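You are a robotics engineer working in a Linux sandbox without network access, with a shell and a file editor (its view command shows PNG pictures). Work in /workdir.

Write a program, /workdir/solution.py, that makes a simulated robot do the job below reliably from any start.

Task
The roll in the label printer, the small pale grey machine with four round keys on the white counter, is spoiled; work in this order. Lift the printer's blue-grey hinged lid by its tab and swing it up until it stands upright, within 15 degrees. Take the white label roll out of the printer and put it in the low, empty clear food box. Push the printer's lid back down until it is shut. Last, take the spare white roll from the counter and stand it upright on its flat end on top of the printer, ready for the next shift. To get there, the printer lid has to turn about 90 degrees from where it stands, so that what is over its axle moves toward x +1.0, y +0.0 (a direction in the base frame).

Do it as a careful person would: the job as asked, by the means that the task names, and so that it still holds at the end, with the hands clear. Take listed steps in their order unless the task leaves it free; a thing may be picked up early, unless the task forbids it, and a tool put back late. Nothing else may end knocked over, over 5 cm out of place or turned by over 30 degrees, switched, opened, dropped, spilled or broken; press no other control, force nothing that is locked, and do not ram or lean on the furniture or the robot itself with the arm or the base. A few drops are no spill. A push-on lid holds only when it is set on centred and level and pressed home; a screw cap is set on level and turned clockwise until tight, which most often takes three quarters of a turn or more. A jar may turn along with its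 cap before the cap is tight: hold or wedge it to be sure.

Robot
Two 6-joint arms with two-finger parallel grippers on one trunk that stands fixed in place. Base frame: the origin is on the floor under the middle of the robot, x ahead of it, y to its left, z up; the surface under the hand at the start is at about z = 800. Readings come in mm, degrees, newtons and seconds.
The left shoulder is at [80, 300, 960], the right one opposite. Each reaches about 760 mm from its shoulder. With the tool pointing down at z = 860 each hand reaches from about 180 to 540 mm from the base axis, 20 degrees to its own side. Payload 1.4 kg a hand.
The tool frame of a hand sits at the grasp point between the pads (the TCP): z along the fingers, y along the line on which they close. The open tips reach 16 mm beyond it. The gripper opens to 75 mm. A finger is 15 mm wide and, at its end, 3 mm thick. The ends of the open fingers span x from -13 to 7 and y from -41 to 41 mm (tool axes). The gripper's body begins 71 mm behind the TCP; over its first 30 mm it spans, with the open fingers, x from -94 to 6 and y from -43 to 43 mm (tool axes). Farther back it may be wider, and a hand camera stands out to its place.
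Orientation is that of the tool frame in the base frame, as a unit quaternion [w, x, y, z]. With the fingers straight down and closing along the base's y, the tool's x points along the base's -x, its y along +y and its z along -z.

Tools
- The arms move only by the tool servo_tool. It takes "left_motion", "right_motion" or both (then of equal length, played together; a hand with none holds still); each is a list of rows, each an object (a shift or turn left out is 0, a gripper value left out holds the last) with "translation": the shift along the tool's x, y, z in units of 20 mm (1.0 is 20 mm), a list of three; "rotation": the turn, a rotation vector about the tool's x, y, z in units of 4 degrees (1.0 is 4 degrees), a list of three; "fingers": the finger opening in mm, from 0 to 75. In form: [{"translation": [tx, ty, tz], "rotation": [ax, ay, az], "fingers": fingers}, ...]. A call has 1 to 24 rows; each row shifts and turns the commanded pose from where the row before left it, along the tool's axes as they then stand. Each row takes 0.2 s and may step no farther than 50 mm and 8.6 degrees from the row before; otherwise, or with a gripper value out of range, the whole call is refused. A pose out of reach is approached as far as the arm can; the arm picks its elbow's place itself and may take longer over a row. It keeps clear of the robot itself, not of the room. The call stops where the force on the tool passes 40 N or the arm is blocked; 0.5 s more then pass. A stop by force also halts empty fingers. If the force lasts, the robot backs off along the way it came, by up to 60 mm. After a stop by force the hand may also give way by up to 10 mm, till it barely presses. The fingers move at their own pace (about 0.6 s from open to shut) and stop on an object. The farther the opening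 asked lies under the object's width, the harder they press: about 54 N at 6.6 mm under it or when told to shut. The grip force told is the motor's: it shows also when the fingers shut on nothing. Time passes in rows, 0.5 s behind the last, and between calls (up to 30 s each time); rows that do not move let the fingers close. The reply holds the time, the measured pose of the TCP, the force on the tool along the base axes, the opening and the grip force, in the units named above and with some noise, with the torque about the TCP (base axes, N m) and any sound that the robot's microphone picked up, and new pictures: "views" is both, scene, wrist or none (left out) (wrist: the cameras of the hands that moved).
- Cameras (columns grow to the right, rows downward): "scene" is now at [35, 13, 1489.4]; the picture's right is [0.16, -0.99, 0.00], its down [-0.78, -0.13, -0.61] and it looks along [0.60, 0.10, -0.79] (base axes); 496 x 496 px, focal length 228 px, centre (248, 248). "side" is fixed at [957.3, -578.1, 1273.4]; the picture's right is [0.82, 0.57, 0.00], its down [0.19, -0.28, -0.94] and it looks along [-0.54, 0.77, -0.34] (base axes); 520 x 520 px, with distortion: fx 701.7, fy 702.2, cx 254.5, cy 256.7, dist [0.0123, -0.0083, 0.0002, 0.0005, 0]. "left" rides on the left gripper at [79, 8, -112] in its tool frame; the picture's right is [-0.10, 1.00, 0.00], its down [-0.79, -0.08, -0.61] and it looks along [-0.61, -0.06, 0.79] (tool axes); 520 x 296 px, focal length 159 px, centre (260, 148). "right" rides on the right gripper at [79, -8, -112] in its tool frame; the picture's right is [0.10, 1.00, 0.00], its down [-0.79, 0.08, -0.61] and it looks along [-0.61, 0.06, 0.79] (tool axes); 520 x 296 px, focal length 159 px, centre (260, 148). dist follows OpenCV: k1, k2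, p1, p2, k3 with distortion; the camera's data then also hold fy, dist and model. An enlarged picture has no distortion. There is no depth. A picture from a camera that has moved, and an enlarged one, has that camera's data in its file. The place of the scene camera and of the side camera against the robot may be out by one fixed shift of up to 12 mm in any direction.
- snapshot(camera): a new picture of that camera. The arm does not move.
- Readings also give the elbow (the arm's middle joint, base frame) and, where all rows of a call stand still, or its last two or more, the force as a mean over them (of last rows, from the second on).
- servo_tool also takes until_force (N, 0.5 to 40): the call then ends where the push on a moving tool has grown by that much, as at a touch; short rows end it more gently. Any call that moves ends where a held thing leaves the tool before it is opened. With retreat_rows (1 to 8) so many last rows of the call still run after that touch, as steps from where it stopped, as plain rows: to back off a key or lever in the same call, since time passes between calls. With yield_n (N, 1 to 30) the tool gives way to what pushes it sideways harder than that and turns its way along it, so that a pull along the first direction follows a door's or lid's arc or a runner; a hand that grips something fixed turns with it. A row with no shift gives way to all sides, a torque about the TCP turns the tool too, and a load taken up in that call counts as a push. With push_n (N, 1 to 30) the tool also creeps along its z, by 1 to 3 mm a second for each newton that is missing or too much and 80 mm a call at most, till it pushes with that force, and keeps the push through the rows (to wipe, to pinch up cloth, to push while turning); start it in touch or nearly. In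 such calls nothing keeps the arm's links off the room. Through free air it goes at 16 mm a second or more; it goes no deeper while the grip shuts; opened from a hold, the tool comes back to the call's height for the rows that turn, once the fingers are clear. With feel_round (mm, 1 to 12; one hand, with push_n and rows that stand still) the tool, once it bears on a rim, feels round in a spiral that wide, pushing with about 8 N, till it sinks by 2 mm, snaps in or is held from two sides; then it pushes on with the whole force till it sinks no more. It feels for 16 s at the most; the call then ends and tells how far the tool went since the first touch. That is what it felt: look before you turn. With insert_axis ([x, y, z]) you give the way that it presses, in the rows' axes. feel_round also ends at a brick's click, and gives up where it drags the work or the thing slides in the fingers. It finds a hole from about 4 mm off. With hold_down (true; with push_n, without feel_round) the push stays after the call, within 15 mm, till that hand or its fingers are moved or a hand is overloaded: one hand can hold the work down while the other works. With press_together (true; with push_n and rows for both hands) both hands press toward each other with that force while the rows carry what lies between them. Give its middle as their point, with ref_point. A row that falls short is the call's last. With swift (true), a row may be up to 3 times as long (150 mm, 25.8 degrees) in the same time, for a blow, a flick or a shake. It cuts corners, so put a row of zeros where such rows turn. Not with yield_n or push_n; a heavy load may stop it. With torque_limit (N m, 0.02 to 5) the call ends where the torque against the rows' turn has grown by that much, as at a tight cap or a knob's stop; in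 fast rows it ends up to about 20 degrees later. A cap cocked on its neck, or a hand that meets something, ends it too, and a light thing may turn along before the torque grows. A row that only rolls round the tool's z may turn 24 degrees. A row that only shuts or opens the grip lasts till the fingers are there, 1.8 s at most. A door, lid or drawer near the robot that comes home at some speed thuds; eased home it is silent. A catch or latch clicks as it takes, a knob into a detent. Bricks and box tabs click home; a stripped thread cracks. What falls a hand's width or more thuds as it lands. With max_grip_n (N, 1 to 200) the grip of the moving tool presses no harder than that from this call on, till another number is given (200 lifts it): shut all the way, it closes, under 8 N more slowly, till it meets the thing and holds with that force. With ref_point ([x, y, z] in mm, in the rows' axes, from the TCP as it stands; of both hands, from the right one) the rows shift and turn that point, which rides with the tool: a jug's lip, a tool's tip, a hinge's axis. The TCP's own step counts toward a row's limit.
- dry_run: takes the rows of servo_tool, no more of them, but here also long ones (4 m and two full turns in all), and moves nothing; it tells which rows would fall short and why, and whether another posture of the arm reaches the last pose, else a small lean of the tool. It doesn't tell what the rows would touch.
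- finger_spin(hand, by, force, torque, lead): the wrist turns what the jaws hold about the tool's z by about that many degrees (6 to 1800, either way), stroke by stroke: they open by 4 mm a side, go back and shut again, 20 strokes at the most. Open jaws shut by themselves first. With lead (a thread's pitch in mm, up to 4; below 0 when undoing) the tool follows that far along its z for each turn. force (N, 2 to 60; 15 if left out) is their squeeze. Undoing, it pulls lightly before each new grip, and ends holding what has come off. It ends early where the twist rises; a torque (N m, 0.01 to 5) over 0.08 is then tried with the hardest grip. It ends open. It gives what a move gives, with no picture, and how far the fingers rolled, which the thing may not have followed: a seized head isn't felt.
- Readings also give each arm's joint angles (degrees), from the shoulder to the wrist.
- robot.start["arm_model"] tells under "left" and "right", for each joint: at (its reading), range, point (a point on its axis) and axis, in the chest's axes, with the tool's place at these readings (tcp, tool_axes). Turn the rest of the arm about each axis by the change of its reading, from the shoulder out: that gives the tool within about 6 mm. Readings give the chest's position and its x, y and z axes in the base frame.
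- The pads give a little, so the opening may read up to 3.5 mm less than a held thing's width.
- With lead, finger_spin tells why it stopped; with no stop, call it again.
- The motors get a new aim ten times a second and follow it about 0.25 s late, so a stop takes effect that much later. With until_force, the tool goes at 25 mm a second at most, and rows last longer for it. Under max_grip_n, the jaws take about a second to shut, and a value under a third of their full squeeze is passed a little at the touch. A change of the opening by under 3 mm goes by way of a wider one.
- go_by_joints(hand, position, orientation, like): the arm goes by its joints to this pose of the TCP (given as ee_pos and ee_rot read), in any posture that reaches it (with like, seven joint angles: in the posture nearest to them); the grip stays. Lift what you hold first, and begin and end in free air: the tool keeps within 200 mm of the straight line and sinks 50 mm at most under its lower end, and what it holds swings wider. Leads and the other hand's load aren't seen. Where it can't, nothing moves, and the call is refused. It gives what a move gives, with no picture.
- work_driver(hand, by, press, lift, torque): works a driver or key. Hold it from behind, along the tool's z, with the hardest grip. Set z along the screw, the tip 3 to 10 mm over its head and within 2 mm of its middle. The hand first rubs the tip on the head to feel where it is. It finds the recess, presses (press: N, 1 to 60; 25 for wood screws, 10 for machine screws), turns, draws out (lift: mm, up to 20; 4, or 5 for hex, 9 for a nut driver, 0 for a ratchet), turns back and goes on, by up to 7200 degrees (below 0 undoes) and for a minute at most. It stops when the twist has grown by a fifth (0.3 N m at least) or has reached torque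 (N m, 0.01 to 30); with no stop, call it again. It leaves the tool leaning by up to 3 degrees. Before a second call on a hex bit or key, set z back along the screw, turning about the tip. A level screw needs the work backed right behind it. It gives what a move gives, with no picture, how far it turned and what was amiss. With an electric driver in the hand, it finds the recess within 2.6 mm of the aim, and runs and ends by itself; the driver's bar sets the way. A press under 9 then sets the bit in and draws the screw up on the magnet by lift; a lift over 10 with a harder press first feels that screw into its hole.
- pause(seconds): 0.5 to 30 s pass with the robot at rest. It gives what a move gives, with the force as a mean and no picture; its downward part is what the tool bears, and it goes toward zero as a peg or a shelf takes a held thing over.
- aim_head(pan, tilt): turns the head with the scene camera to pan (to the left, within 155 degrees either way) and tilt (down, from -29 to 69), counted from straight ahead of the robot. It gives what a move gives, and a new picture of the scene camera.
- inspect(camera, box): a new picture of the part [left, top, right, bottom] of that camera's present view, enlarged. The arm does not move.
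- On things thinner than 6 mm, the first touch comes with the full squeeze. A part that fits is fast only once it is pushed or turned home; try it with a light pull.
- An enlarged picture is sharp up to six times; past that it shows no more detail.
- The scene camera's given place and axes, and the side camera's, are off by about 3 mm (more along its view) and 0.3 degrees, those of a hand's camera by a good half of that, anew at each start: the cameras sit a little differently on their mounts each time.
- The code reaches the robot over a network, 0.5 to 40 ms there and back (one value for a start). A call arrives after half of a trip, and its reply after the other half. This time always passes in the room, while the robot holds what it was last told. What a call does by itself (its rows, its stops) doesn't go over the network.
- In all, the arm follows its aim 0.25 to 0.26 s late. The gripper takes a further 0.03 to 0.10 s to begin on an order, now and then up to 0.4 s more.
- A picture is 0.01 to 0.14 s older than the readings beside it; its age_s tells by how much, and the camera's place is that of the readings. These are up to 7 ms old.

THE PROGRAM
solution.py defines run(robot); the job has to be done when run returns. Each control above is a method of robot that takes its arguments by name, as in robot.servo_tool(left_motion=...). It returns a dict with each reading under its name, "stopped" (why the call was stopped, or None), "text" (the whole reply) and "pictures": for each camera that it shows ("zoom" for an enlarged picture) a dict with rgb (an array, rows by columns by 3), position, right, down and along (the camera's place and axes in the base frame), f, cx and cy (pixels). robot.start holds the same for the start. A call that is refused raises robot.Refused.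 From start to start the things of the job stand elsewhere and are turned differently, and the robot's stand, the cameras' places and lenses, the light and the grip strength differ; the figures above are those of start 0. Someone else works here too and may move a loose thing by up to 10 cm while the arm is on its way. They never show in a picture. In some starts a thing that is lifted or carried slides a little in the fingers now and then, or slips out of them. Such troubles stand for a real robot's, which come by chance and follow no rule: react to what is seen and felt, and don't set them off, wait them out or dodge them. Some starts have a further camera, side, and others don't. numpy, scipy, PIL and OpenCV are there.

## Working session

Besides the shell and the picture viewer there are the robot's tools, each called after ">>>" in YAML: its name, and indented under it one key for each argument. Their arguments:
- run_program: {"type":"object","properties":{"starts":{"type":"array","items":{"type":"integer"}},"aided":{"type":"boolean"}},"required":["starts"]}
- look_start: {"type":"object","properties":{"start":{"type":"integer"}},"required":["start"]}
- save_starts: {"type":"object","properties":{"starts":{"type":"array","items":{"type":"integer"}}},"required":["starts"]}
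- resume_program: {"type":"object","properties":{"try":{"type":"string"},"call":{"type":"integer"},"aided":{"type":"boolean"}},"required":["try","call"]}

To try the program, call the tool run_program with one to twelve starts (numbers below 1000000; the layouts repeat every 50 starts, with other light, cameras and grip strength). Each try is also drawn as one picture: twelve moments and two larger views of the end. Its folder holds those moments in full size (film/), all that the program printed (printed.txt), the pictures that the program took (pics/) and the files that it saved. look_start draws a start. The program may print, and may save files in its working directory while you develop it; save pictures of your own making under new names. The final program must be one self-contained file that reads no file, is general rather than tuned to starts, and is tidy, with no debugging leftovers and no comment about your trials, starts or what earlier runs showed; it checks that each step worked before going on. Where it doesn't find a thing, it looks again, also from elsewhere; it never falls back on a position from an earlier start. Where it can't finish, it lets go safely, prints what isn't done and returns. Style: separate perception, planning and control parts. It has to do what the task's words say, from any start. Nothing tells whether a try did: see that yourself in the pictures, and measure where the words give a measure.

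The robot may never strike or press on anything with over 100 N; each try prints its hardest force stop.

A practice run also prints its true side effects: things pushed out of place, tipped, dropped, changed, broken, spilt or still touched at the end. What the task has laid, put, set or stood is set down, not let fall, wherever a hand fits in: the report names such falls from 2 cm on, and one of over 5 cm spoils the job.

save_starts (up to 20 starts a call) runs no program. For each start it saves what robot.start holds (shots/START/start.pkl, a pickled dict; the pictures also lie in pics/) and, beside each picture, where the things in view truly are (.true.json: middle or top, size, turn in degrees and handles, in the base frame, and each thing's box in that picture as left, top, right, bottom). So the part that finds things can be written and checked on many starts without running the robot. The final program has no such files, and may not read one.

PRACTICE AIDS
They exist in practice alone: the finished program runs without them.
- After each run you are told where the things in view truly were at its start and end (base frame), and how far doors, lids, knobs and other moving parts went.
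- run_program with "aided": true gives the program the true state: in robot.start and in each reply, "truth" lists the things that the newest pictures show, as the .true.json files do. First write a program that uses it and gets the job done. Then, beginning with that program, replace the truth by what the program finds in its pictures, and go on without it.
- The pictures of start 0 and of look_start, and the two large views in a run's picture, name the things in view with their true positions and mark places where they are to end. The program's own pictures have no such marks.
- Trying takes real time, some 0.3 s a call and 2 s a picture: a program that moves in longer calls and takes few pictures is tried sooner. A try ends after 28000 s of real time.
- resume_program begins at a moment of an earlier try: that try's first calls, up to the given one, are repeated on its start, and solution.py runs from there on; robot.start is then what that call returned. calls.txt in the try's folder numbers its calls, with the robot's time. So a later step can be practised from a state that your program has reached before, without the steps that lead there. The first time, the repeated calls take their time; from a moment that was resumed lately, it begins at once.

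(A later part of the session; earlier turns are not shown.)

```bash
cd /workdir && cat src/20_see.py src/21_shapes.py
```

```text
# ======================================================================================
# Perception
# ======================================================================================

class View:
    """A picture with its camera placed in the world. What the hand hides reads as NaN."""

    def __init__(self, picture, correction=None):
        self.rgb = np.asarray(picture["rgb"]).astype(np.float32)
        axes = np.stack([picture["right"], picture["down"], picture["along"]], 1)
        self.camera = Pose(np.array(picture["position"], float), Rotation.from_matrix(axes).as_matrix())
        if correction is not None:
            self.camera = correction * self.camera
        self.focal, self.centre = picture["f"], vec(picture["cx"], picture["cy"]) - 0.5
        self.grey = self.rgb.mean(2)
        self.hidden = np.zeros(self.grey.shape, np.uint8)

    def project(self, points):
        d = (points - self.camera.p) @ self.camera.R
        return self.centre + self.focal * d[..., :2] / np.maximum(d[..., 2:], 1.0)

    def on_level(self, pixels, height):
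        """Where the rays through pixels meet a level plane."""
        flat = (pixels - self.centre) / self.focal
        rays = np.concatenate([flat, np.ones_like(flat[..., :1])], -1) @ self.camera.R.T
        return self.camera.p + rays * ((height - self.camera.p[2]) / rays[..., 2:])

    def pixels_per_mm(self, point):
        return self.focal / np.linalg.norm(point - self.camera.p)

    def box_around(self, points):
        """The part of the picture, of the picture's own shape, that shows these points."""
        size = vec(*self.grey.shape[::-1])
        pixels = np.clip(self.project(points), 0, size)
        extent = size * np.clip((np.ptp(pixels, axis=0) / size).max(), 1 / 6, 1)
        corner = np.clip((pixels.min(0) + pixels.max(0) - extent) / 2, 0, size - extent)
        return [int(round(v)) for v in (*corner, *(corner + extent))]

    def hide(self, points):
        """Mask the convex solid spanned by these points."""
        ahead = points[(points - self.camera.p) @ self.camera.R[:, 2] > 10]
        if len(ahead) > 2:
            hull = cv2.convexHull(np.clip(self.project(ahead), -5000, 5000).astype(np.int32))
            cv2.fillConvexPoly(self.hidden, hull, 1)

    def smooth(self, blur, image=None):
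        image = self.grey if image is None else image
        shown = (self.hidden == 0).astype(np.float32)
        weight = cv2.GaussianBlur(shown, (0, 0), blur)
        out = cv2.GaussianBlur(image * shown, (0, 0), blur) / (weight + 1e-6)
        return np.where(shown > 0, out, np.nan).astype(np.float32)

    @staticmethod
    def sample(image, pixels):
        flat = pixels.reshape(-1, 2).astype(np.float32)
        padded = np.concatenate([flat, np.zeros((-len(flat) % 2048, 2), np.float32)]).reshape(-1, 2048, 2)
        values = cv2.remap(image, padded, None, cv2.INTER_LINEAR, borderValue=(np.nan,) * 3)
        return values.reshape((-1,) + image.shape[2:])[:len(flat)].reshape(pixels.shape[:-1] + image.shape[2:])


# ---- Edge models: rows of (point, tangent, direction toward the brighter side) ----

def line_edges(start, end, bright, gap=4.0):
    start, end = vec(*start), vec(*end)
    count = max(3, int(np.linalg.norm(end - start) / gap))
    points = start + np.linspace(0.05, 0.95, count)[:, None] * (end - start)
    return np.stack(np.broadcast_arrays(points, unit(end - start), vec(*bright)), 1)


def dark_rectangle_edges(x0, x1, y0, y1):
    return np.concatenate([line_edges((x0, y0, 0), (x0, y1, 0), -X), line_edges((x1, y0, 0), (x1, y1, 0), X),
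                           line_edges((x0, y0, 0), (x1, y0, 0), -Y), line_edges((x0, y1, 0), (x1, y1, 0), Y)])


def circle_edges(centre, radius, outward, count):
    out = apply(about(Z, np.arange(count) * 360 / count), X)
    return np.stack([centre + radius * out, np.cross(Z, out), outward * out], 1)


PANEL_EDGES = np.concatenate(
    [dark_rectangle_edges(PANEL[0], PANEL[1], -PANEL[2], PANEL[2]), dark_rectangle_edges(*DISPLAY),
     dark_rectangle_edges(DISPLAY[0], DISPLAY[1], -DISPLAY[3], -DISPLAY[2])]
    + [circle_edges(vec(KEY_X, y, KEY_TOP), radius, outward, 10)
       for y in KEY_YS for radius, outward in zip(KEY_RING, (1, -1))])

Fit = namedtuple("Fit", "pose support covariance")


def nudged(pose, change):
    """Poses shifted and turned in their own axes by six numbers each."""
    return pose * Pose(change[..., :3], turn(change[..., 3:]))


def edge_frames(view, edges, pose):
    """Pixels of edge points, the unit normals toward their bright side, and pixels per mm along these."""
    points = pose.carry(edges[:, 0])
    pixels = view.project(points)
    normal = unit(view.project(points + edges[:, 1] @ pose.R.T) - pixels)[:, ::-1] * vec(1, -1)
    scale = ((view.project(points + edges[:, 2] @ pose.R.T) - pixels) * normal).sum(1)
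    return pixels, normal * np.sign(scale)[:, None], np.abs(scale)


def find_edges(view, image, pixels, normal, reach):
    """The steepest rise of brightness within reach of each pixel: its place and its strength."""
    steps = np.linspace(-1, 1, 25)
    offsets, rows = steps * reach[:, None], np.arange(len(pixels))
    n, t = normal[:, None], normal[:, None, ::-1] * vec(-1, 1)
    at = pixels[:, None] + offsets[..., None] * n
    rise = np.mean([view.sample(image, at + 0.7 * n + k * t) - view.sample(image, at - 0.7 * n + k * t)
                    for k in (-1.5, 0, 1.5)], 0)
    shown, rise = np.isfinite(rise).all(1), np.nan_to_num(rise)
    best = np.argmax(rise * (1 - 0.4 * steps ** 2), 1)
    near = np.abs(offsets - offsets[rows, best][:, None]) < np.maximum(1.5, reach / 6)[:, None]
    weight = np.maximum(rise - 0.6 * rise[rows, best][:, None], 0) * near
    place = (weight * offsets).sum(1) / (weight.sum(1) + 1e-9)
    strength = np.where((best > 0) & (best < len(steps) - 1), rise[rows, best], 0)
    return pixels + place[:, None] * normal, np.where(shown, strength, np.nan)


def fit_edges(view, image, edges, pose, spread, reaches, faintest):
    """Refine a pose on the picture's edges. Support is the share of the visible edges that agree."""
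    change, prior = np.zeros(6), np.diag(np.asarray(spread, float) ** -2)
    for reach in reaches:
        pixels, normal, scale = edge_frames(view, edges, nudged(pose, change))
        found, strength = find_edges(view, image, pixels, normal, np.maximum(reach * scale, 1.5))
        usable = np.nan_to_num(strength) > faintest

        def misfit(c):
            return ((view.project(nudged(pose, c).carry(edges[:, 0])) - found) * normal).sum(-1)

        for _ in range(4):
            off = misfit(change)
            slope = (misfit(change + 0.01 * np.eye(6)) - off).T / 0.01
            weight = 4 * usable / (1 + (off / np.maximum(0.25 * reach * scale, 0.3)) ** 2) ** 2
            information = slope.T @ (weight[:, None] * slope) + prior
            change = change - np.linalg.solve(information, slope.T @ (weight * off) + prior @ change)
    agree = usable & (np.abs(misfit(change)) < np.maximum(0.6 * scale, 0.7))
    support = agree.sum() / max(np.isfinite(strength).sum(), 0.55 * len(edges))
    return Fit(nudged(pose, change), support, 4 * np.linalg.inv(information))


def correlation(values, pattern):
    """Correlation of each row of values with the pattern; rows that are mostly hidden score low."""
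    shown = np.isfinite(values)
    count = shown.sum(-1, keepdims=True) + 1e-9
    values = np.nan_to_num(values)
    a = (values - values.sum(-1, keepdims=True) / count) * shown
    b = (pattern - (pattern * shown).sum(-1, keepdims=True) / count) * shown
    score = (a * b).sum(-1) / np.sqrt((a * a).sum(-1) * (b * b).sum(-1) + 1e-6)
    return score * np.clip(count[..., 0] / (0.55 * len(pattern)), 0, 1)


# ---- The printer ----

def panel_pattern(blur, gap):
    """Points on the printer's top and how bright they look through a blur."""
    x, y = np.meshgrid(np.arange(FRONT - 20, BAY_START + 20), np.arange(-HALF_WIDTH - 20, HALF_WIDTH + 21))
    tone = np.full(x.shape, 0.85)
    plate = (x > PANEL[0]) & (x < PANEL[1]) & (abs(y) < PANEL[2])
    tone[plate] = 0.38
    tone[plate & (x > KEY_X - 27) & (x < KEY_X - 14) & (abs(y) < 70)] = 0.52
    tone[(x > DISPLAY[0]) & (x < DISPLAY[1]) & (abs(y) > DISPLAY[2]) & (abs(y) < DISPLAY[3])] = 0.02
    tone[(x > BAY_START + 1) & (abs(y) < HALF_WIDTH)] = 0.45
    for key_y in KEY_YS:
        tone[np.hypot(x - KEY_X, y - key_y) < 11] = 0.3
    keep = ((x % gap == 0) & (y % gap == 0) & (x >= FRONT - blur) & (x <= BAY_START)
            & (abs(y) <= HALF_WIDTH + blur))
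    return np.stack([x[keep], y[keep], 0 * x[keep]], 1), cv2.GaussianBlur(tone, (0, 0), blur)[keep]


def panel_scores(view, poses, blur, gap):
    points, tone = panel_pattern(blur, gap)
    image = view.smooth(0.7 * blur * view.pixels_per_mm(poses.p.mean(0)))
    batches = np.array_split(np.arange(len(poses.p)), len(poses.p) // 4000 + 1)
    return np.concatenate([correlation(view.sample(image, view.project(poses.pick(b).carry(points))), tone)
                           for b in batches])


def fit_panel(view, guess, spread):
    """The printer's pose near a guess: a shrinking random search on brightness, then the edges."""
    image = view.smooth(0.6, 255 * (view.grey / 255) ** 1.2)
    random, spread, fits = np.random.default_rng(0), np.asarray(spread, float), []
    for attempt in range(4):
        mean, shape = np.zeros(6), np.diag(spread)
        for blur in (6, 6, 6, 5, 4):
            changes = mean + random.normal(size=(1200, 6)) @ shape.T
            scores = panel_scores(view, nudged(guess, changes), blur, 5) - 0.003 * ((changes / spread) ** 2).sum(1)
            best = changes[np.argsort(-scores)[:30]]
            mean, shape = best.mean(0), np.linalg.cholesky(1.5 * np.cov(best.T) + np.diag(spread / 100) ** 2)
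        reaches = (8, 6, 4, 3, 3, 2, 1.2, 1.2)[attempt % 3:]
        fits.append(fit_edges(view, image, PANEL_EDGES, nudged(guess, mean), 3 * spread, reaches, 4))
        if fits[-1].support > 0.8:
            break
    return max(fits, key=lambda fit: fit.support)


def search_panel(view, region):
    """The likeliest pose of the printer in a region (x from, x to, y from, y to) of the counter."""
    x, y, heading = np.meshgrid(np.arange(*region[:2], 8), np.arange(*region[2:], 8), np.arange(-180, 180, 10))
    poses = standing(x.ravel(), y.ravel(), PANEL_HEIGHT, heading.ravel())
    poses = poses.pick(np.argsort(-panel_scores(view, poses, 6, 14))[:400])
    return poses.pick(np.argmax(panel_scores(view, poses, 4, 5)))


def hand_solids(opening):
    """Corner points of the fingers and of the gripper's body, in the tool's frame."""
    solids = [block_corners((-96, -45, -100), (7, 45, -64))]
    for sign in (1, -1):
        for part in (FINGER_OUTLINE[:4] + FINGER_OUTLINE[-1:], FINGER_OUTLINE[3:]):
            solids.append(np.array([(x + 2.5 * np.sign(x), sign * (opening / 2 + y), z + 2)
                                    for x, z, thick in part for y in (-2.5, thick + 4)]))
    return solids




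# ---- Pale things on a pale counter: matching outlines to the directions of edges ----

# Points and tangents of a thing's edges, how much each counts, and rows of points on its faces
# along which the shade is even.
Outline = namedtuple("Outline", "points tangents weights faces")
Match = namedtuple("Match", "pose score")
SURE, LIKELY = 0.72, 0.53           # scores


class Matcher:
    """Scores outlines against one view. Paper may be so much darker (as a logarithm) than the pale things."""

    def __init__(self, view, scale, darkest=0.6):
        self.view, self.scale, self.fields = view, scale, {}
        gy, gx = np.gradient(view.smooth(max(1.0, 0.9 * scale), 100 * np.log(view.grey + 25)))
        power = gx ** 2 + gy ** 2
        floor = max(5 * np.nanpercentile(power, 30), (0.35 / scale) ** 2)
        self.directions = np.nan_to_num(np.dstack([gx ** 2 - gy ** 2, 2 * gx * gy]) / (power + floor)[..., None])
        self.directions *= np.nan_to_num(power / (power + 12 * floor) + 0.5)[..., None] / 1.2
        self.unseen = np.where(np.isfinite(power), 0, np.nan).astype(np.float32)
        colour = np.log(cv2.GaussianBlur(view.rgb, (0, 0), 1.5 * scale) + 8)
        pale = (view.grey > np.percentile(view.grey, 60)) & (np.ptp(colour, axis=2) < 0.45)
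        colour -= np.median(colour[pale] if pale.any() else colour.reshape(-1, 3), 0)
        self.teal = np.clip((colour[..., 1:].mean(2) - colour[..., 0]) / 0.13, 0, 1) + self.unseen
        self.tinted = np.clip(np.ptp(colour, axis=2) / 0.12 - 0.6, 0, 1) + self.unseen
        self.shade = -colour.mean(2) + self.unseen
        self.unlike_paper = np.maximum(self.tinted, np.clip((self.shade / darkest - 1) * 2, 0, 1))

    def field(self, blur):
        if blur not in self.fields:
            spread = cv2.GaussianBlur(self.directions, (0, 0), blur * self.scale)
            self.fields[blur] = (spread * math.hypot(1, blur / 2.5) + self.unseen[..., None]).astype(np.float32)
        return self.fields[blur]

    def edge_score(self, outline, blur):
        pixels = self.view.project(outline.points)
        u, v = np.moveaxis(unit(self.view.project(outline.points + outline.tangents) - pixels), -1, 0)
        field = self.view.sample(self.field(blur), pixels)
        agreement = np.minimum(field[..., 0] * (v * v - u * u) - field[..., 1] * 2 * u * v, 1)
        seen = np.isfinite(agreement) * outline.weights
        return (np.nan_to_num(agreement) * seen).sum(-1) / np.maximum(seen.sum(-1), 0.75 * outline.weights.sum(-1))

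    def mean_at(self, image, points, unseen=0.0):
        return np.nan_to_num(self.view.sample(image, self.view.project(points)), nan=unseen).mean(-1)

    def face_flaws(self, outline):
        """How coloured, dark or patchy the faces look."""
        shade = self.view.sample(self.shade, self.view.project(outline.faces))
        step = np.nan_to_num(abs(np.diff(shade))).max(-1, initial=0)
        return (0.8 * self.mean_at(self.unlike_paper, outline.faces) + 0.5 * np.clip(step / 0.2 - 1.2, 0, 1)).mean(-1)

    def score(self, shape, poses, blur):
        scores = []
        for part in np.array_split(np.arange(len(poses.p)), len(poses.p) // 3000 + 1):
            outline = shape(poses.pick(part), self.view.camera.p)
            scores.append(self.edge_score(outline, blur) - self.face_flaws(outline))
        return np.concatenate(scores)

    def refine(self, shape, guess, spread):
        """The best pose near a guess; the spread is of shifts and turns along the world's axes."""
        random, spread = np.random.default_rng(0), np.asarray(spread, float) + 1e-3
        mean, extent = np.zeros(6), np.diag(spread)
        for blur in (3, 2, 1.2, 0.7, 0.7, 0.7):
            changes = mean + random.normal(size=(300, 6)) @ extent.T
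            poses = Pose(guess.p + changes[:, :3], turn(changes[:, 3:]) @ guess.R)
            order = np.argsort(0.004 * ((changes / spread) ** 2).sum(1) - self.score(shape, poses, blur))
            best = changes[order[:20]]
            mean, extent = best.mean(0), np.linalg.cholesky(1.5 * np.cov(best.T) + np.diag(spread / 50) ** 2)
        pose = Pose(guess.p + mean[:3], turn(mean[3:]) @ guess.R)
        return Match(pose, self.score(shape, stack([pose]), 0.7)[0])

    def find(self, shape, poses, spread, count=5):
        """The best separate matches among candidate poses, refined."""
        poses = poses.pick(np.isfinite(self.view.sample(self.unseen, self.view.project(poses.p))))
        scores, matches = self.score(shape, poses, 3) if len(poses.p) else np.zeros(0), []
        while len(matches) < count and np.isfinite(scores).any():
            best = poses.pick(np.argmax(scores))
            scores[np.linalg.norm(poses.p - best.p, axis=1) < 18] = -np.inf
            matches.append(self.refine(shape, best, spread))
        return sorted(matches, key=lambda match: -match.score)


def roll_outline(rolls, eye):
    """The rims, the sides and the core of rolls as seen from a point."""
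    axis = rolls.R[..., 2] * np.sign(((eye - rolls.p) * rolls.R[..., 2]).sum(-1, keepdims=True))
    frames = Pose(rolls.p, facing(axis, eye - rolls.p))
    out, _, up = frames.local(eye).T[..., None]
    half, end = np.arccos(np.clip(ROLL_RADIUS / out, -1, 0.9)), ROLL_LENGTH / 2
    end_seen = np.clip((up - end) / np.hypot(out, up) / 0.25, 0, 1)
    shares, ring = np.linspace(-0.92, 0.92, 12), np.linspace(0, 2 * math.pi, 8, endpoint=False) + 0 * half

    def arc(angles, radius, height, weight):
        cos, sin = np.cos(angles), np.sin(angles)
        return points_of(radius * cos, radius * sin, height), points_of(-sin, cos, 0), weight + 0 * cos

    parts = [arc(half * shares, ROLL_RADIUS, end, 1), arc(half * shares, ROLL_RADIUS, -end, 1),
             arc(math.pi + (math.pi - half) * shares, ROLL_RADIUS, end, end_seen),
             arc(ring, CORE_RADIUS, end, 1.5 * end_seen)]
    for sign in (1, -1):
        side = arc(sign * half + np.zeros(8), ROLL_RADIUS, np.linspace(-25, 25, 8), 1.5 * out / np.hypot(out, up))
        parts.append((side[0], Z + 0 * side[0], side[2]))
    points, tangents, weights = (np.concatenate(part, 1) for part in zip(*parts))
    faces = [arc(half * share + np.zeros(4), ROLL_RADIUS, vec(-21, -7, 7, 21), 1)[0] for share in (-0.6, -0.2, 0.2, 0.6)]
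    faces.append(np.where(end_seen[..., None] > 0.99, arc(ring[:, 1::2], 18, end, 1)[0], faces[1]))
    return Outline(frames.carry(points), tangents @ np.swapaxes(frames.R, 1, 2), weights,
                   np.stack([frames.carry(row) for row in faces], 1))


def rounded_rectangle(size, corner):
    """Points along a level outline, and the outward normals there."""
    x, y = size[:2] - corner
    quarter = ([(x, t * y, 0) for t in (0.25, 0.75)] + [(x, y, a) for a in (15, 45, 75)]
               + [(t * x, y, 90) for t in (0.1, 0.3, 0.5, 0.7, 0.9)])
    centres, normals = np.array(quarter) * vec(1, 1, 0), apply(about(Z, np.array(quarter)[:, 2]), X)
    mirrors = np.array([(1, 1, 1), (-1, 1, 1), (1, -1, 1), (-1, -1, 1)])[:, None]
    return ((centres + corner * normals + size[2] * Z) * mirrors).reshape(-1, 3), (normals * mirrors).reshape(-1, 3)


BOX_EDGES = [np.concatenate(part) for part in zip(rounded_rectangle(BOX_RIM - vec(0.7, 0.7, 2), BOX_CORNER + 2),
                                                  rounded_rectangle(BOX_FOOT, BOX_CORNER - 2))]
BOX_FACES = np.array([(x, y, z) for x in (-55, -20, 20, 55) for y in (-24, 24) for z in (2, 45)], float)


def box_outline(boxes, eye):
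    """The rim, and the side of the foot that faces the eye. Long straight edges are common and count less."""
    points, normals = boxes.carry(BOX_EDGES[0]), BOX_EDGES[1] @ np.swapaxes(boxes.R, 1, 2)
    faces_eye = np.clip((unit(eye - points) * normals).sum(-1) / 0.15, 0, 1)
    weights = np.where(BOX_EDGES[0][:, 2] > 30, 1.0, faces_eye) * (1 - 0.45 * BOX_EDGES[1][:, 1] ** 4)
    return Outline(points, np.cross(Z, normals), weights, boxes.carry(BOX_FACES)[:, :, None])


def grid_over(centre, reach, gap, headings=(0.0,)):
    """Columns of x, y and heading that cover a square."""
    steps = np.arange(-reach, reach + 1, gap)
    return [a.ravel() for a in np.meshgrid(centre[0] + steps, centre[1] + steps, headings)]


def find_box(view, centre, reach, possible):
    """Matches of the box around a point, among the poses that are possible."""
    x, y, heading = grid_over(centre, reach, 8, np.arange(0, 180, 7.5))
    boxes, matcher = standing(x, y, COUNTER, heading), Matcher(view, view.pixels_per_mm(centre))
    return matcher.find(box_outline, boxes.pick(possible(boxes)), (5, 5, 2, 0, 0, 5))


def fit_box(view, guess):
    return Matcher(view, view.pixels_per_mm(guess.p)).refine(box_outline, guess, (5, 5, 2, 0, 0, 3))


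def find_rolls(view, centre, reach, possible):
    """Matches of rolls that stand or lie on the level of a point, among the poses that are possible."""
    matcher, matches = Matcher(view, view.pixels_per_mm(centre)), []
    for lying in (False, True):
        x, y, heading = grid_over(centre, reach, 6, np.arange(0, 180, 15.0) if lying else (0.0,))
        rolls = resting_rolls(x, y, centre[2], heading if lying else None)
        matches += matcher.find(roll_outline, rolls.pick(possible(rolls)), (4, 4, 2, 0, 0, 8 * lying), 4)
    return matches


def find_roll_in_bay(view, printer):
    """Matches of a roll in its dark cradle or, failing that, anyhow in the bay."""
    view.hide(printer.carry(FRONT_CORNERS))
    cradle = printer * CRADLE
    matcher = Matcher(view, view.pixels_per_mm(cradle.p), darkest=0.3)
    normals = apply(printer.R @ about(Y, np.arange(-50, 51, 10.0)), Z)
    normals = normals[normals @ unit(view.camera.p - cradle.p) > 0.5]
    crown = cradle.p + ROLL_RADIUS * normals[:, None] + np.linspace(-25, 25, 9)[:, None] * cradle.R[:, 2]
    if (matcher.mean_at(matcher.unlike_paper, crown.reshape(-1, 3)) < 0.22
            and matcher.refine(roll_outline, cradle, (3, 3, 3, 1, 1, 1)).pose.gap(cradle)[0] < 6):
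        return [Match(cradle, 1.0)]
    random = np.random.default_rng(0)
    axes = facing(unit(random.normal(size=(30000, 3)) * vec(0.6, 1, 0.6)), X)
    rolls = printer * Pose(random.uniform((86, -52, -48), (134, 52, -8), (30000, 3)), axes)
    return [Match(pose, score + 0.1) for pose, score in matcher.find(roll_outline, rolls, (3, 3, 3, 8, 8, 8))]


def fit_roll(view, guess, spread):
    return Matcher(view, view.pixels_per_mm(guess.p)).refine(roll_outline, guess, spread)


def fit_held_roll(view, tool, guess):
    """A roll's frame in the tool. It can slide and pivot between the pads."""
    from_tool = copy.copy(view)
    from_tool.camera = tool.inverse() * view.camera
    return fit_roll(from_tool, guess, (5, 1, 5, 1, 6, 1))


LID_EDGES = np.concatenate(
    [line_edges((-LID_LENGTH, -HALF_WIDTH, 0), (-LID_LENGTH, HALF_WIDTH, 0), -X, 6)]
    + [line_edges((-LID_LENGTH, sign * HALF_WIDTH, 0), (-20, sign * HALF_WIDTH, 0), sign * Y, 6) for sign in (1, -1)])
LID_FACE = np.array([(x, y, 0) for x in np.arange(-102, -10, 15) for y in np.arange(-75, 76, 25)], float)


def lid_angle(view, printer):
    """The lid's angle that best explains the edges and the blue-grey colour, and its score."""
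    angles = np.arange(-2, 108, 0.5)
    lids = lid_frame(printer, angles) * Pose((LID_UNDER + LID_TOP) / 2 * Z, np.eye(3))
    matcher = Matcher(view, view.pixels_per_mm(printer.at(HINGE)))
    outline = Outline(lids.carry(LID_EDGES[:, 0]), LID_EDGES[:, 1] @ np.swapaxes(lids.R, 1, 2),
                      np.ones(len(LID_EDGES)), lids.carry(LID_FACE))
    beyond = lids.carry(LID_EDGES[:, 0] + 9 * LID_EDGES[:, 2])
    scores = (matcher.edge_score(outline, 1.2) + matcher.mean_at(matcher.teal, outline.faces, 0.5)
              - 0.5 * matcher.mean_at(matcher.teal, beyond))
    return angles[np.argmax(scores)], scores.max()


class Chart:
    """Where the counter is bare, as the scene camera sees it."""

    CELL, ORIGIN = 4.0, vec(200, -640)

    def __init__(self, view, known):
        """Known things are lists of corner points; they are not clutter, but leave no room either."""
        self.x, self.y = np.meshgrid(self.ORIGIN[0] + self.CELL * np.arange(170), self.ORIGIN[1] + self.CELL * np.arange(320))
        pixels = view.project(points_of(self.x, self.y, COUNTER))
        bare = view.sample(Matcher(view, 0.4).unlike_paper, pixels) < 0.6
        for corners in known:
            view.hide(corners)
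        covered = view.sample(view.hidden.astype(np.float32), pixels) > 0
        cabinet = ((~bare & ~covered)[abs(self.y[:, 0]) < 350].mean(0) > 0.75) & (self.x[0] < 600)
        counter = self.x > self.x[0][cabinet].max(initial=self.ORIGIN[0]) + 8
        self.clear = self.CELL * cv2.distanceTransform(np.uint8(bare | covered | ~counter), cv2.DIST_L2, 5)
        self.room = self.CELL * cv2.distanceTransform(np.uint8(bare & counter & ~covered), cv2.DIST_L2, 5)

    def to_clutter(self, x, y):
        row, column = ((v - origin) / self.CELL + 0.5 for v, origin in zip((y, x), self.ORIGIN[::-1]))
        rows, columns = self.clear.shape
        return self.clear[np.clip(row, 0, rows - 1).astype(int), np.clip(column, 0, columns - 1).astype(int)]
```

```bash
cd /workdir && cat src/30_plan.py src/31_rolls.py
```

```text
# ======================================================================================
# Planning
# ======================================================================================

# ---- What is in the way ----

class Solid(namedtuple("Solid", "frame low high comfort rounding drum", defaults=(0.0, False))):
    """A block, or a drum about z, and the distance that the hand likes to keep from it."""

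    def distance(self, points):
        """Signed distances of points, given as rows of x, y and z."""
        back = np.swapaxes(self.frame.R, -1, -2).astype(np.float32)
        x, y, z = np.moveaxis(back @ (points - self.frame.p[..., None].astype(np.float32)), -2, 0)
        local = (np.sqrt(x * x + y * y), 0.0, z) if self.drum else (x, y, z)
        a, b, c = (np.maximum(float(lo) - v, v - float(hi)) for v, lo, hi in zip(local, self.low, self.high))
        outside = np.sqrt(np.maximum(a, 0) ** 2 + np.maximum(b, 0) ** 2 + np.maximum(c, 0) ** 2)
        return outside + np.minimum(np.maximum(np.maximum(a, b), c), 0) - self.rounding


class Clutter(namedtuple("Clutter", "chart comfort")):
    """Unknown things on the counter. They may be flat, so they deter the hand but never bar it."""

    def distance(self, points):
        x, y, z = np.moveaxis(points, -2, 0)
        return np.maximum(np.maximum(self.chart.to_clutter(x, y), z - COUNTER - CLUTTER_HEIGHT), 0) + 0.45 * self.comfort


ROOM = [Solid(WORLD, (-1000, -2000, 0), (2000, 2000, COUNTER), 10),
        Solid(WORLD, (-200, -420, 0), (150, 420, 950), 30),         # the robot's shoulders
        Solid(WORLD, (-200, -80, 0), (120, 80, 1700), 30)]          # and its neck


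def printer_solids(printer):
    """The keys, the front block with its outlet, and the bay's walls and shelves, which the fingertips may graze."""
    back, side, foot = HINGE[0], HALF_WIDTH, COUNTER - PANEL_HEIGHT - 30
    blocks = [((KEY_X - 11, -68, -20), (KEY_X + 11, 68, KEY_TOP), 12),
              ((FRONT, -side, foot), (BAY_FRONT, side, 0), 6),
              ((OUTLET_FRONT, -45, foot), (FRONT, 45, -25), 8),
              ((BAY_BACK, -side, foot), (back, side, 0), 6),
              ((BAY_START, BAY_SIDE, foot), (back, side, 0), 6),
              ((BAY_START, -side, foot), (back, -BAY_SIDE, 0), 6),
              ((BAY_START, SHELF_EDGE, foot), (back, side, SHELF_TOP - 2), 3),
              ((BAY_START, -side, foot), (back, -SHELF_EDGE, SHELF_TOP - 2), 3),
              ((BAY_START, -side, foot), (back, side, BAY_FLOOR), 3)]
    return [Solid(printer, *block) for block in blocks]


def lid_solids(printer, angle, comfort=10):
    """The lid's plate and its tab."""
    lid = lid_frame(printer, angle)
    return [Solid(lid, (-LID_LENGTH, -HALF_WIDTH, LID_UNDER), (0, HALF_WIDTH, LID_TOP), comfort),
            Solid(lid, (TAB_X - TAB_HALF_THICK, -TAB_HALF_WIDTH, 0),
                  (TAB_X + TAB_HALF_THICK, TAB_HALF_WIDTH, TAB_TOP), comfort)]


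def box_solids(box, comfort=7):
    """The four leaning walls."""
    walls = []
    for heading in (0, 90, 180, 270):
        across, along = (0, 1) if heading % 180 == 0 else (1, 0)
        lean = math.degrees(math.atan2(BOX_MOUTH[across] - BOX_FOOT[across], BOX_MOUTH[2]))
        frame = box * standing(0, 0, 0, heading) * Pose(BOX_FOOT[across] * X, about(Y, lean))
        walls.append(Solid(frame, (0, -BOX_RIM[along], -20), (5, BOX_RIM[along], BOX_RIM[2] + 1), comfort))
    return walls


def roll_solid(roll, comfort=10):
    return Solid(roll, (-99, -99, -ROLL_LENGTH / 2), (ROLL_RADIUS, 99, ROLL_LENGTH / 2), comfort, drum=True)


def arm_solids(model, tool):
    """The other arm, with its tool at a pose."""
    joints = skeleton(model.side, model.joints(tool)[0])[0] + model.errors[6:9]
    solids = [Solid(tool, (-96, -55, -90), (7, 55, -50), 25), Solid(tool, (-60, -42, -50), (7, 42, -10), 25),
              Solid(tool, (-44, 0, -190), (-44, 0, -90), 25, 32), Solid(tool, (0, 0, -128), (87, 0, -128), 25, 20)]
    for start, end in zip(joints[1:], joints[2:]):
        link = Pose(start, Rotation.align_vectors(end - start, Z)[0].as_matrix())
        solids.append(Solid(link, (0, 0, 0), (0, 0, np.linalg.norm(end - start)), 30, 50))
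    return solids


# ---- The shape of the hand and of what it holds ----

def finger_points():
    """Points on the finger at the +y side when shut: the edges of both faces, and the inner face."""
    corners = np.array(FINGER_OUTLINE[-2:] + FINGER_OUTLINE[:-4], float)
    points = [(x, 0, z) for z in range(-50, 10, 10) for x in range(-4, z - 10, -14)]
    for gap, share in ((6, 0), (11, 1)):
        for a, b in zip(corners, corners[1:]):
            steps = np.linspace(0, 1, math.ceil(np.linalg.norm(b - a) / gap), endpoint=False)
            points += [(x, share * thick, z) for x, z, thick in a + steps[:, None] * (b - a)]
    return np.array(points)


FINGER_POINTS = finger_points()
HAND_BALLS = np.array(
    [(x, y, -78, 16) for x in (-84, -58, -32, -6) for y in (-32, -11, 11, 32)]
    + [(-44, 0, z, 32) for z in (-105, -135, -165)] + [(x, 0, -131, 10) for x in (5, 30, 55)]
    + [(87, y, -123, 17) for y in (-8, 8)], float)
ROLL_POINTS = np.array([(ROLL_RADIUS * math.cos(a), ROLL_RADIUS * math.sin(a), z * ROLL_LENGTH / 2)
                        for a in np.radians(np.arange(0, 360, 22.5)) for z in (-1, 0, 1)])

# A stretch of motion: tool poses (samples by steps), the fingers' opening, what to keep clear of,
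# and the frame of a held roll in the tool.
Leg = namedtuple("Leg", "poses opening solids held", defaults=(None,))
Plan = namedtuple("Plan", "side values legs strain cost")


def lack(room, comfort):
    """0 where there is comfortable room, 1 where there is none, and more beyond that."""
    return np.maximum(0, 1 - room / comfort)


def reach_strain(model, leg):
    return lack(model.freedom(leg.poses), 8)


def contact_strain(model, leg):
    poses = leg.poses
    if not leg.solids:
        return np.zeros(poses.p.shape[:-1])
    fingers = FINGER_POINTS + np.reshape(leg.opening, (-1, 1, 1, 1)) / 2 * Y
    elbow, wrist, hand = np.moveaxis(skeleton(model.side, model.joints(poses)[0])[0][..., 1:, :], -2, 0)
    links = np.stack([hand, wrist, 0.75 * wrist + 0.25 * elbow, 0.5 * (wrist + elbow)], -2) + model.errors[6:9]
    parts = [(poses.carry(fingers), 0), (poses.carry(fingers * vec(1, -1, 1)), 0),
             (poses.carry(HAND_BALLS[:, :3]), HAND_BALLS[:, 3]), (links, vec(55, 45, 40, 40))]
    if leg.held is not None:
        parts.append(((poses * leg.held).carry(ROLL_POINTS), 0))
    points = np.swapaxes(np.concatenate([p for p, _ in parts], -2), -1, -2).astype(np.float32, order="C")
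    radii = np.concatenate([np.broadcast_to(r, p.shape[-2]) for p, r in parts]).astype(np.float32)
    return np.max([lack((solid.distance(points) - radii).min(-1), solid.comfort) for solid in leg.solids], 0)


def search(model, propose, bounds, guess=None):
    """The values within bounds for which the proposed motion strains least.

    propose(*values) takes columns of samples and returns legs, further strains and a penalty.
    A plan can be carried out if its strain is under 1.
    """
    random, (low, high) = np.random.default_rng(0), np.array(bounds, float).T
    everything = (reach_strain, contact_strain)

    def rate(samples, checks):
        legs, strains, penalty = propose(*samples.T[..., None])
        strains = list(strains) + [check(model, leg) for leg in legs for check in checks]
        worst = np.array([s.max(-1) for s in strains])
        cost = (worst ** 2 + 5 * np.maximum(worst - 0.85, 0)).sum(0) + 0.5 * sum((s ** 2).mean(-1) for s in strains)
        return cost + penalty[:, 0], worst.max(0), legs

    def fittest(samples, count, checks):
        costs = np.concatenate([rate(part, checks)[0] for part in np.array_split(samples, len(samples) // 300 + 1)])
        return samples[np.argsort(costs)[:count]]

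    best = np.array([low if guess is None else guess], float)
    if guess is None or rate(best, everything)[0][0] > 0.1:
        reachable = fittest(random.uniform(low, high, (1000 * len(low), len(low))), 70 * len(low), (reach_strain,))
        best = fittest(np.concatenate([best, reachable]), 40, everything)
        for keep in np.geomspace(30, 5, len(low) + 2).astype(int):
            first, second, third = best[random.integers(len(best), size=(3, 150))]
            noise = random.normal(size=first.shape) * (high - low) * 0.15 ** random.uniform(1, 2.6, (150, 1))
            children = np.clip(first + random.uniform(0, 0.7, (150, 1)) * (second - third) + noise, low, high)
            best = fittest(np.concatenate([best, children]), keep, everything)
    cost, strain, legs = rate(best[:1], everything)
    return Plan(model.side, best[0], [unstack(leg.poses.pick(0)) for leg in legs], strain[0], cost[0])


def cheapest(plans):
    return min(plans, key=lambda plan: plan.cost)


def holding(point, axes, in_tool=np.zeros(3)):
    """Tool poses with these axes that bring a point of the tool to a place."""
    place = point - apply(axes, in_tool)
    return Pose(place, np.broadcast_to(axes, place.shape + (3,)))


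def drawn_back(pose, shift, shares=(1.0, 0.6, 0.3, 0.12, 0.0)):
    """A straight line that ends at the pose."""
    return holding(pose.p + shift * np.array(shares)[:, None], pose.R)


# ---- Getting about ----

def parking_pose(side):
    """Beside the counter's working area, out of the scene camera's way."""
    return Pose(vec(240, 450 * SIDES[side], 1010), tool_axes(40.0 * SIDES[side], 10.0))


def plan_transit(model, start, goal, opening, around, held=None):
    """A path by the joints, bowed as much as it takes. The second leg has the poses in between."""
    first, last = model.joints(stack([start, goal]))[0]
    shares = np.linspace(0, 1, 6 + int(max(abs(last - first).max() / 7, start.gap(goal)[0] / 30)))[1:-1]
    wary = [solid._replace(comfort=max(solid.comfort, 22)) for solid in around]

    def propose(bulge, *detour):
        hump = np.sin(math.pi * shares) ** bulge
        path = model.pose(first + (last - first) * shares[:, None] + hump[..., None] * np.stack(detour, -1))
        sagged = path.shifted(-min(25, start.gap(goal)[0] / 8) * hump[..., None] * Z)
        return [Leg(sagged, opening, wary, held), Leg(path, opening, [])], [], sum((d / 110) ** 2 for d in detour)

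    return search(model, propose, [(0.5, 1.5), (-20, 20), (-40, 15)] + [(-35, 35)] * 4, guess=(1, 0, 0, 0, 0, 0, 0))


def plan_look(model, target, axes, around):
    """A pose with nearly these axes from which the hand camera looks down on a target."""
    wary = [solid._replace(comfort=45) for solid in around]

    def propose(x, y, z, *twist):
        pose = holding(target, turn(np.stack(twist, -1)) @ axes, points_of(x, y, z))
        steepness = unit(pose.at(HAND_CAMERA) - target)[..., 2]
        penalty = ((x - 10) / 70) ** 2 + (y / 60) ** 2 + ((z - 115) / 120) ** 2 + sum((t / 90) ** 2 for t in twist)
        return [Leg(pose, OPEN, wary)], [lack(steepness - 0.3, 0.4)], penalty

    return search(model, propose, [(-20, 45), (-50, 50), (70, 220)] + [(-50, 50)] * 3)


# ---- The lid ----

TAB_PINCH, TAB_IN_TOOL = vec(TAB_X - 1, 0, 15), vec(2, 0, 7.5)
PRESS_GAP = 5.0


def plan_lift(model, printer, around):
    """Pinch the tab by its ends and let it pivot between the pads. Legs: approach, swing."""
    shares = np.linspace(0, 1, 9)

    def propose(first_tilt, middle_tilt, last_tilt, angle):
        angles = angle * shares
        tilts = (1 - shares) ** 2 * first_tilt + 2 * shares * (1 - shares) * middle_tilt + shares ** 2 * last_tilt
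        swing = holding(lid_frame(printer, angles).at(TAB_PINCH), printer.R @ tool_axes(0.0, tilts), TAB_IN_TOOL)
        first = swing.pick((slice(None), [0]))
        approach = drawn_back(first, -45 * first.R[..., 2], (1.0, 0.5, 0.2))
        fixed = around + printer_solids(printer)
        legs = [Leg(approach, OPEN, fixed + lid_solids(printer, 0.0, 5)),
                Leg(swing, 2 * TAB_HALF_WIDTH, fixed + lid_solids(printer, angles, 1.5)[:1])]
        return legs, [], (UPRIGHT - angle) / 40 + ((first_tilt - 30) / 80) ** 2 + ((last_tilt - first_tilt) / 120) ** 2

    return search(model, propose, [(5, 58), (5, 70), (5, 80), (30, UPRIGHT)])


def droop(in_lid, opening):
    """How many degrees the lid sinks until it lies on the lower finger."""
    finger = FINGER_POINTS + opening[..., None, None] / 2 * Y
    x, y, z = np.moveaxis(in_lid.carry(np.concatenate([finger, finger * vec(1, -1, 1)], -2)), -1, 0)
    under = (z < 0) & (x > -LID_LENGTH) & (abs(y) < HALF_WIDTH)
    return np.where(under, np.degrees(np.arctan2(LID_UNDER - z, -x)), 30).min(-1)


def plan_cage(model, printer, start, goal, around, at_start=()):
    """Take the lid's edge loosely between the fingers and swing it toward an angle.
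    Legs: approach, swing, and the retreat in reverse. The first value is the fingers' opening."""
    shares, toward = np.linspace(0, 1, 7), -SIDES[model.side]

    def propose(opening, angle, radius, across, offset, *axes):
        angles = start + (angle - start) * shares
        lid = lid_frame(printer, angles)
        R = tool_axes(*(a + (b - a) * shares for a, b in zip(axes[:3], axes[3:])))
        swing = holding(lid.at(points_of(-radius, across, offset)), R)
        in_lid = lid.inverse() * swing
        tips = [in_lid.at(points_of(0, sign * opening / 2, 11)) for sign in (1, -1)]
        inset = np.minimum(*(np.minimum(HALF_WIDTH - abs(t[..., 1]), LID_LENGTH + t[..., 0]) for t in tips))
        straddle = np.minimum(np.maximum(tips[0][..., 2], tips[1][..., 2]), -np.minimum(tips[0][..., 2], tips[1][..., 2]))
        outward = -apply(lid.R, unit(in_lid.R[..., 2] * vec(1, 1, 0)))
        ways = [drawn_back(swing.pick((slice(None), [k])), 55 * outward[:, [k]], (1.0, 0.6, 0.3, 0.0)) for k in (0, -1)]
        fixed = around + printer_solids(printer)
        legs = [Leg(ways[0], opening, fixed + lid_solids(printer, start, 9) + list(at_start)),
                Leg(swing, opening, fixed + lid_solids(printer, angles, 5)),
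                Leg(ways[1], opening, fixed + lid_solids(printer, angle, 5))]
        miss = angle - droop(in_lid.pick((slice(None), [-1])), opening) - goal
        penalty = abs(miss) / (10 if goal > start else 30) + (opening / 90) ** 2 + (1 - radius / LID_LENGTH) ** 2
        return legs, [lack(inset - 4, 9), lack(straddle, 4)], penalty

    axes = [sorted((-25 * toward, 100 * toward)), (5, 100), (-115, 115)]
    return search(model, propose, [(24, 50), (goal, min(goal + 40, 104)), (55, 104), (-80, 80), (-12, 10)] + 2 * axes)


def plan_press(model, printer, around):
    """The shut fingertips come down on the lid beside its tab. The leg ends just above it."""
    def propose(x, y, heading, tilt):
        point = lid_frame(printer, 0.0).at(points_of(x, y, LID_TOP + PRESS_GAP))
        pose = holding(point, tool_axes(heading, tilt), vec(6.5, 0, 14))
        solids = around + printer_solids(printer) + lid_solids(printer, 0.0, 12)[1:]
        penalty = ((x + 96) / 40) ** 2 + ((abs(y) - 52) / 50) ** 2 + ((tilt - 25) / 90) ** 2
        return [Leg(drawn_back(pose, 50 * Z), 0.0, solids)], [], penalty

    return search(model, propose, [(-100, -70), (-72, 72), (-90, 90), (10, 62)])


# ---- The rolls ----

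# The roll's frame in the tool, its width there, the opening to approach with, and how poor the hold is.
Hold = namedtuple("Hold", "roll width opening poorness")
# A place for a roll: a frame on the surface, how far off it the roll may be, whether it is to stand,
# and from how high it is lowered.
Spot = namedtuple("Spot", "frame slack upright height")


def end_grip(depth, forward, skew, twist):
    """A roll held by its flat ends."""
    roll = Pose(points_of(forward, 0, depth), about(X, skew) @ about(Z, twist) @ facing(Y, Z))
    poorness = (depth / 38) ** 4 + (forward / 25) ** 2 + (skew / 18) ** 2 + (twist / 18) ** 2
    return Hold(roll, ROLL_LENGTH, OPEN, poorness)


def side_grip(lean, along):
    """A roll held across its diameter, with its axis leaning away from the fingers."""
    axis = about(Y, lean)[..., 2]
    roll = Pose(vec(-3, 0, 0) + along[..., None] * axis, facing(axis, Z))
    return Hold(roll, 2 * ROLL_RADIUS, OPEN, ((along - 8 * axis[..., 2]) / 30) ** 2 + ((lean - 38) / 110) ** 2)


GRIP_BOUNDS = {end_grip: [(2, 29), (-8, 8), (-12, 12), (-12, 12)], side_grip: [(10, 170), (-16, 16)]}
WAY_BOUNDS = [(-1, 1), (-120, 120), (0, 1.5)]


def way_to(side, roll, hold, length, flip, spin, slant):
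    """A straight way down to the pose in which the tool has this hold of the roll."""
    outward = unit((roll.p - arm_foot(side)) * vec(1, 1, 0))
    axis = roll.R[..., 2] * np.where(flip > 0, 1, -1)[..., None]
    tool = Pose(roll.p, facing(axis, outward - Z) @ about(Z, spin)) * hold.roll.inverse()
    return drawn_back(tool, length * unit(Z - slant[..., None] * tool.R[..., 2]))


def oddness(flip, spin, slant):
    return (spin / 200) ** 2 + (slant / 3) ** 2


def pick_leg(side, roll, hold, around, *way):
    return Leg(way_to(side, roll, hold, 80, *way), hold.opening, around + [roll_solid(roll, 7)])


def place_bounds(spot):
    return [(-spot.slack[0], spot.slack[0]), (-spot.slack[1], spot.slack[1]), (-90, 90)] + WAY_BOUNDS


def place_legs(side, spot, hold, around, x, y, heading, *way):
    """The way down with the roll, the same way up with open fingers, and a penalty."""
    roll = spot.frame * resting_rolls(x, y, 0, None if spot.upright else heading)
    down = way_to(side, roll, hold, spot.height, *way)
    legs = [Leg(down.shifted(10 * Z), hold.width, around, hold.roll), Leg(down, hold.width + 14, around)]
    return legs, 0.3 * ((x / spot.slack[0]) ** 2 + (y / spot.slack[1]) ** 2) + oddness(*way)


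def plan_pick(model, roll, grip, around, spot=None):
    """A hold of the roll with which it can also be set down at the spot. Returns the plan and the hold."""
    count = len(GRIP_BOUNDS[grip])

    def propose(*values):
        hold, way = grip(*values[:count]), values[count:count + 3]
        legs, penalty = place_legs(model.side, spot, hold, around, *values[count + 3:]) if spot else ([], 0)
        return [pick_leg(model.side, roll, hold, around, *way)] + legs, [], hold.poorness + oddness(*way) + penalty

    plan = search(model, propose, GRIP_BOUNDS[grip] + WAY_BOUNDS + (place_bounds(spot) if spot else []))
    return plan, grip(*plan.values[:count])


def plan_place(model, spot, hold, around):
    """The last leg is the way down."""
    def propose(*values):
        legs, penalty = place_legs(model.side, spot, hold, around, *values)
        return legs, [], penalty

    return search(model, propose, place_bounds(spot))


def spot_in_box(box, upright):
    return Spot(box.shifted(BOX_FLOOR * Z), (40, 10), upright, 110)


def spot_on_lid(printer):
    behind_tab = TAB_X + TAB_HALF_THICK + ROLL_RADIUS + 14
    return Spot(lid_frame(printer, 0.0) * standing(behind_tab, 0, LID_TOP), (8, 40), True, 65)


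def spot_on_counter(chart, things, sides, near, upright):
    """A bare place on the counter, within easy reach of all of these arms and not far from a point."""
    points = points_of(chart.x, chart.y, COUNTER + 45).reshape(-1, 3)
    room = np.min([chart.room.ravel()] + [solid.distance(points.T) for solid in things], 0)
    far = np.max([np.linalg.norm((points - arm_foot(side))[:, :2], axis=1) for side in sides], 0)
    costs = np.maximum(abs(far - 380), 50) + 8 * np.maximum(65 - room, 0) + 0.15 * np.linalg.norm(points - near, axis=1)
    return Spot(standing(*points[np.argmin(costs), :2], COUNTER), (8, 8), upright, 65)


# ---- Sliding the printer, where its bay is out of reach ----

FOOTPRINT = np.array([(x, y, -45) for x in np.linspace(OUTLET_FRONT + 15, HINGE[0], 8)
                      for y in np.linspace(-HALF_WIDTH, HALF_WIDTH, 6)])


def slid(printer, distance, heading, turned):
    middle = printer.at(PRINTER_MIDDLE) + distance[..., None] * about(Z, heading)[..., 0]
    return holding(middle, printer.R @ about(Z, turned), PRINTER_MIDDLE)


def plan_slide(model, printer, neighbours):
    """The least slide of the printer that lets this arm take the roll. The first values are for slid."""
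    def propose(distance, heading, turned, *values):
        moved, hold = slid(printer, distance, heading, turned), end_grip(*values[:4])
        around = ROOM + printer_solids(moved) + lid_solids(moved, UPRIGHT)
        footprint = np.swapaxes(moved.carry(FOOTPRINT), -1, -2)
        crowding = [lack(solid.distance(footprint).min(-1), 20) for solid in neighbours]
        leg = pick_leg(model.side, moved * CRADLE, hold, around, *values[4:])
        return [leg], crowding, hold.poorness + (distance / 90) ** 2 + (turned / 25) ** 2

    return search(model, propose, [(0, 70), (100, 260), (-15, 15)] + GRIP_BOUNDS[end_grip] + WAY_BOUNDS)


def plan_drag(model, printer, goal, around):
    """Pinch the tab of the shut lid and take the printer along. Legs: approach, drag."""
    stations = stack([printer.toward(goal, share) for share in np.linspace(0, 1, 4)])

    def propose(tilt):
        drag = holding(stations.at(HINGE + TAB_PINCH), stations.R @ tool_axes(0.0, tilt), TAB_IN_TOOL)
        first = drag.pick((slice(None), [0]))
        approach = drawn_back(first, -45 * first.R[..., 2], (1.0, 0.5, 0.2))
        legs = [Leg(approach, OPEN, around + printer_solids(printer) + lid_solids(printer, 0.0, 5)),
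                Leg(drag, 2 * TAB_HALF_WIDTH, around + printer_solids(stations))]
        return legs, [], ((tilt - 30) / 80) ** 2

    return search(model, propose, [(5, 58)])
```

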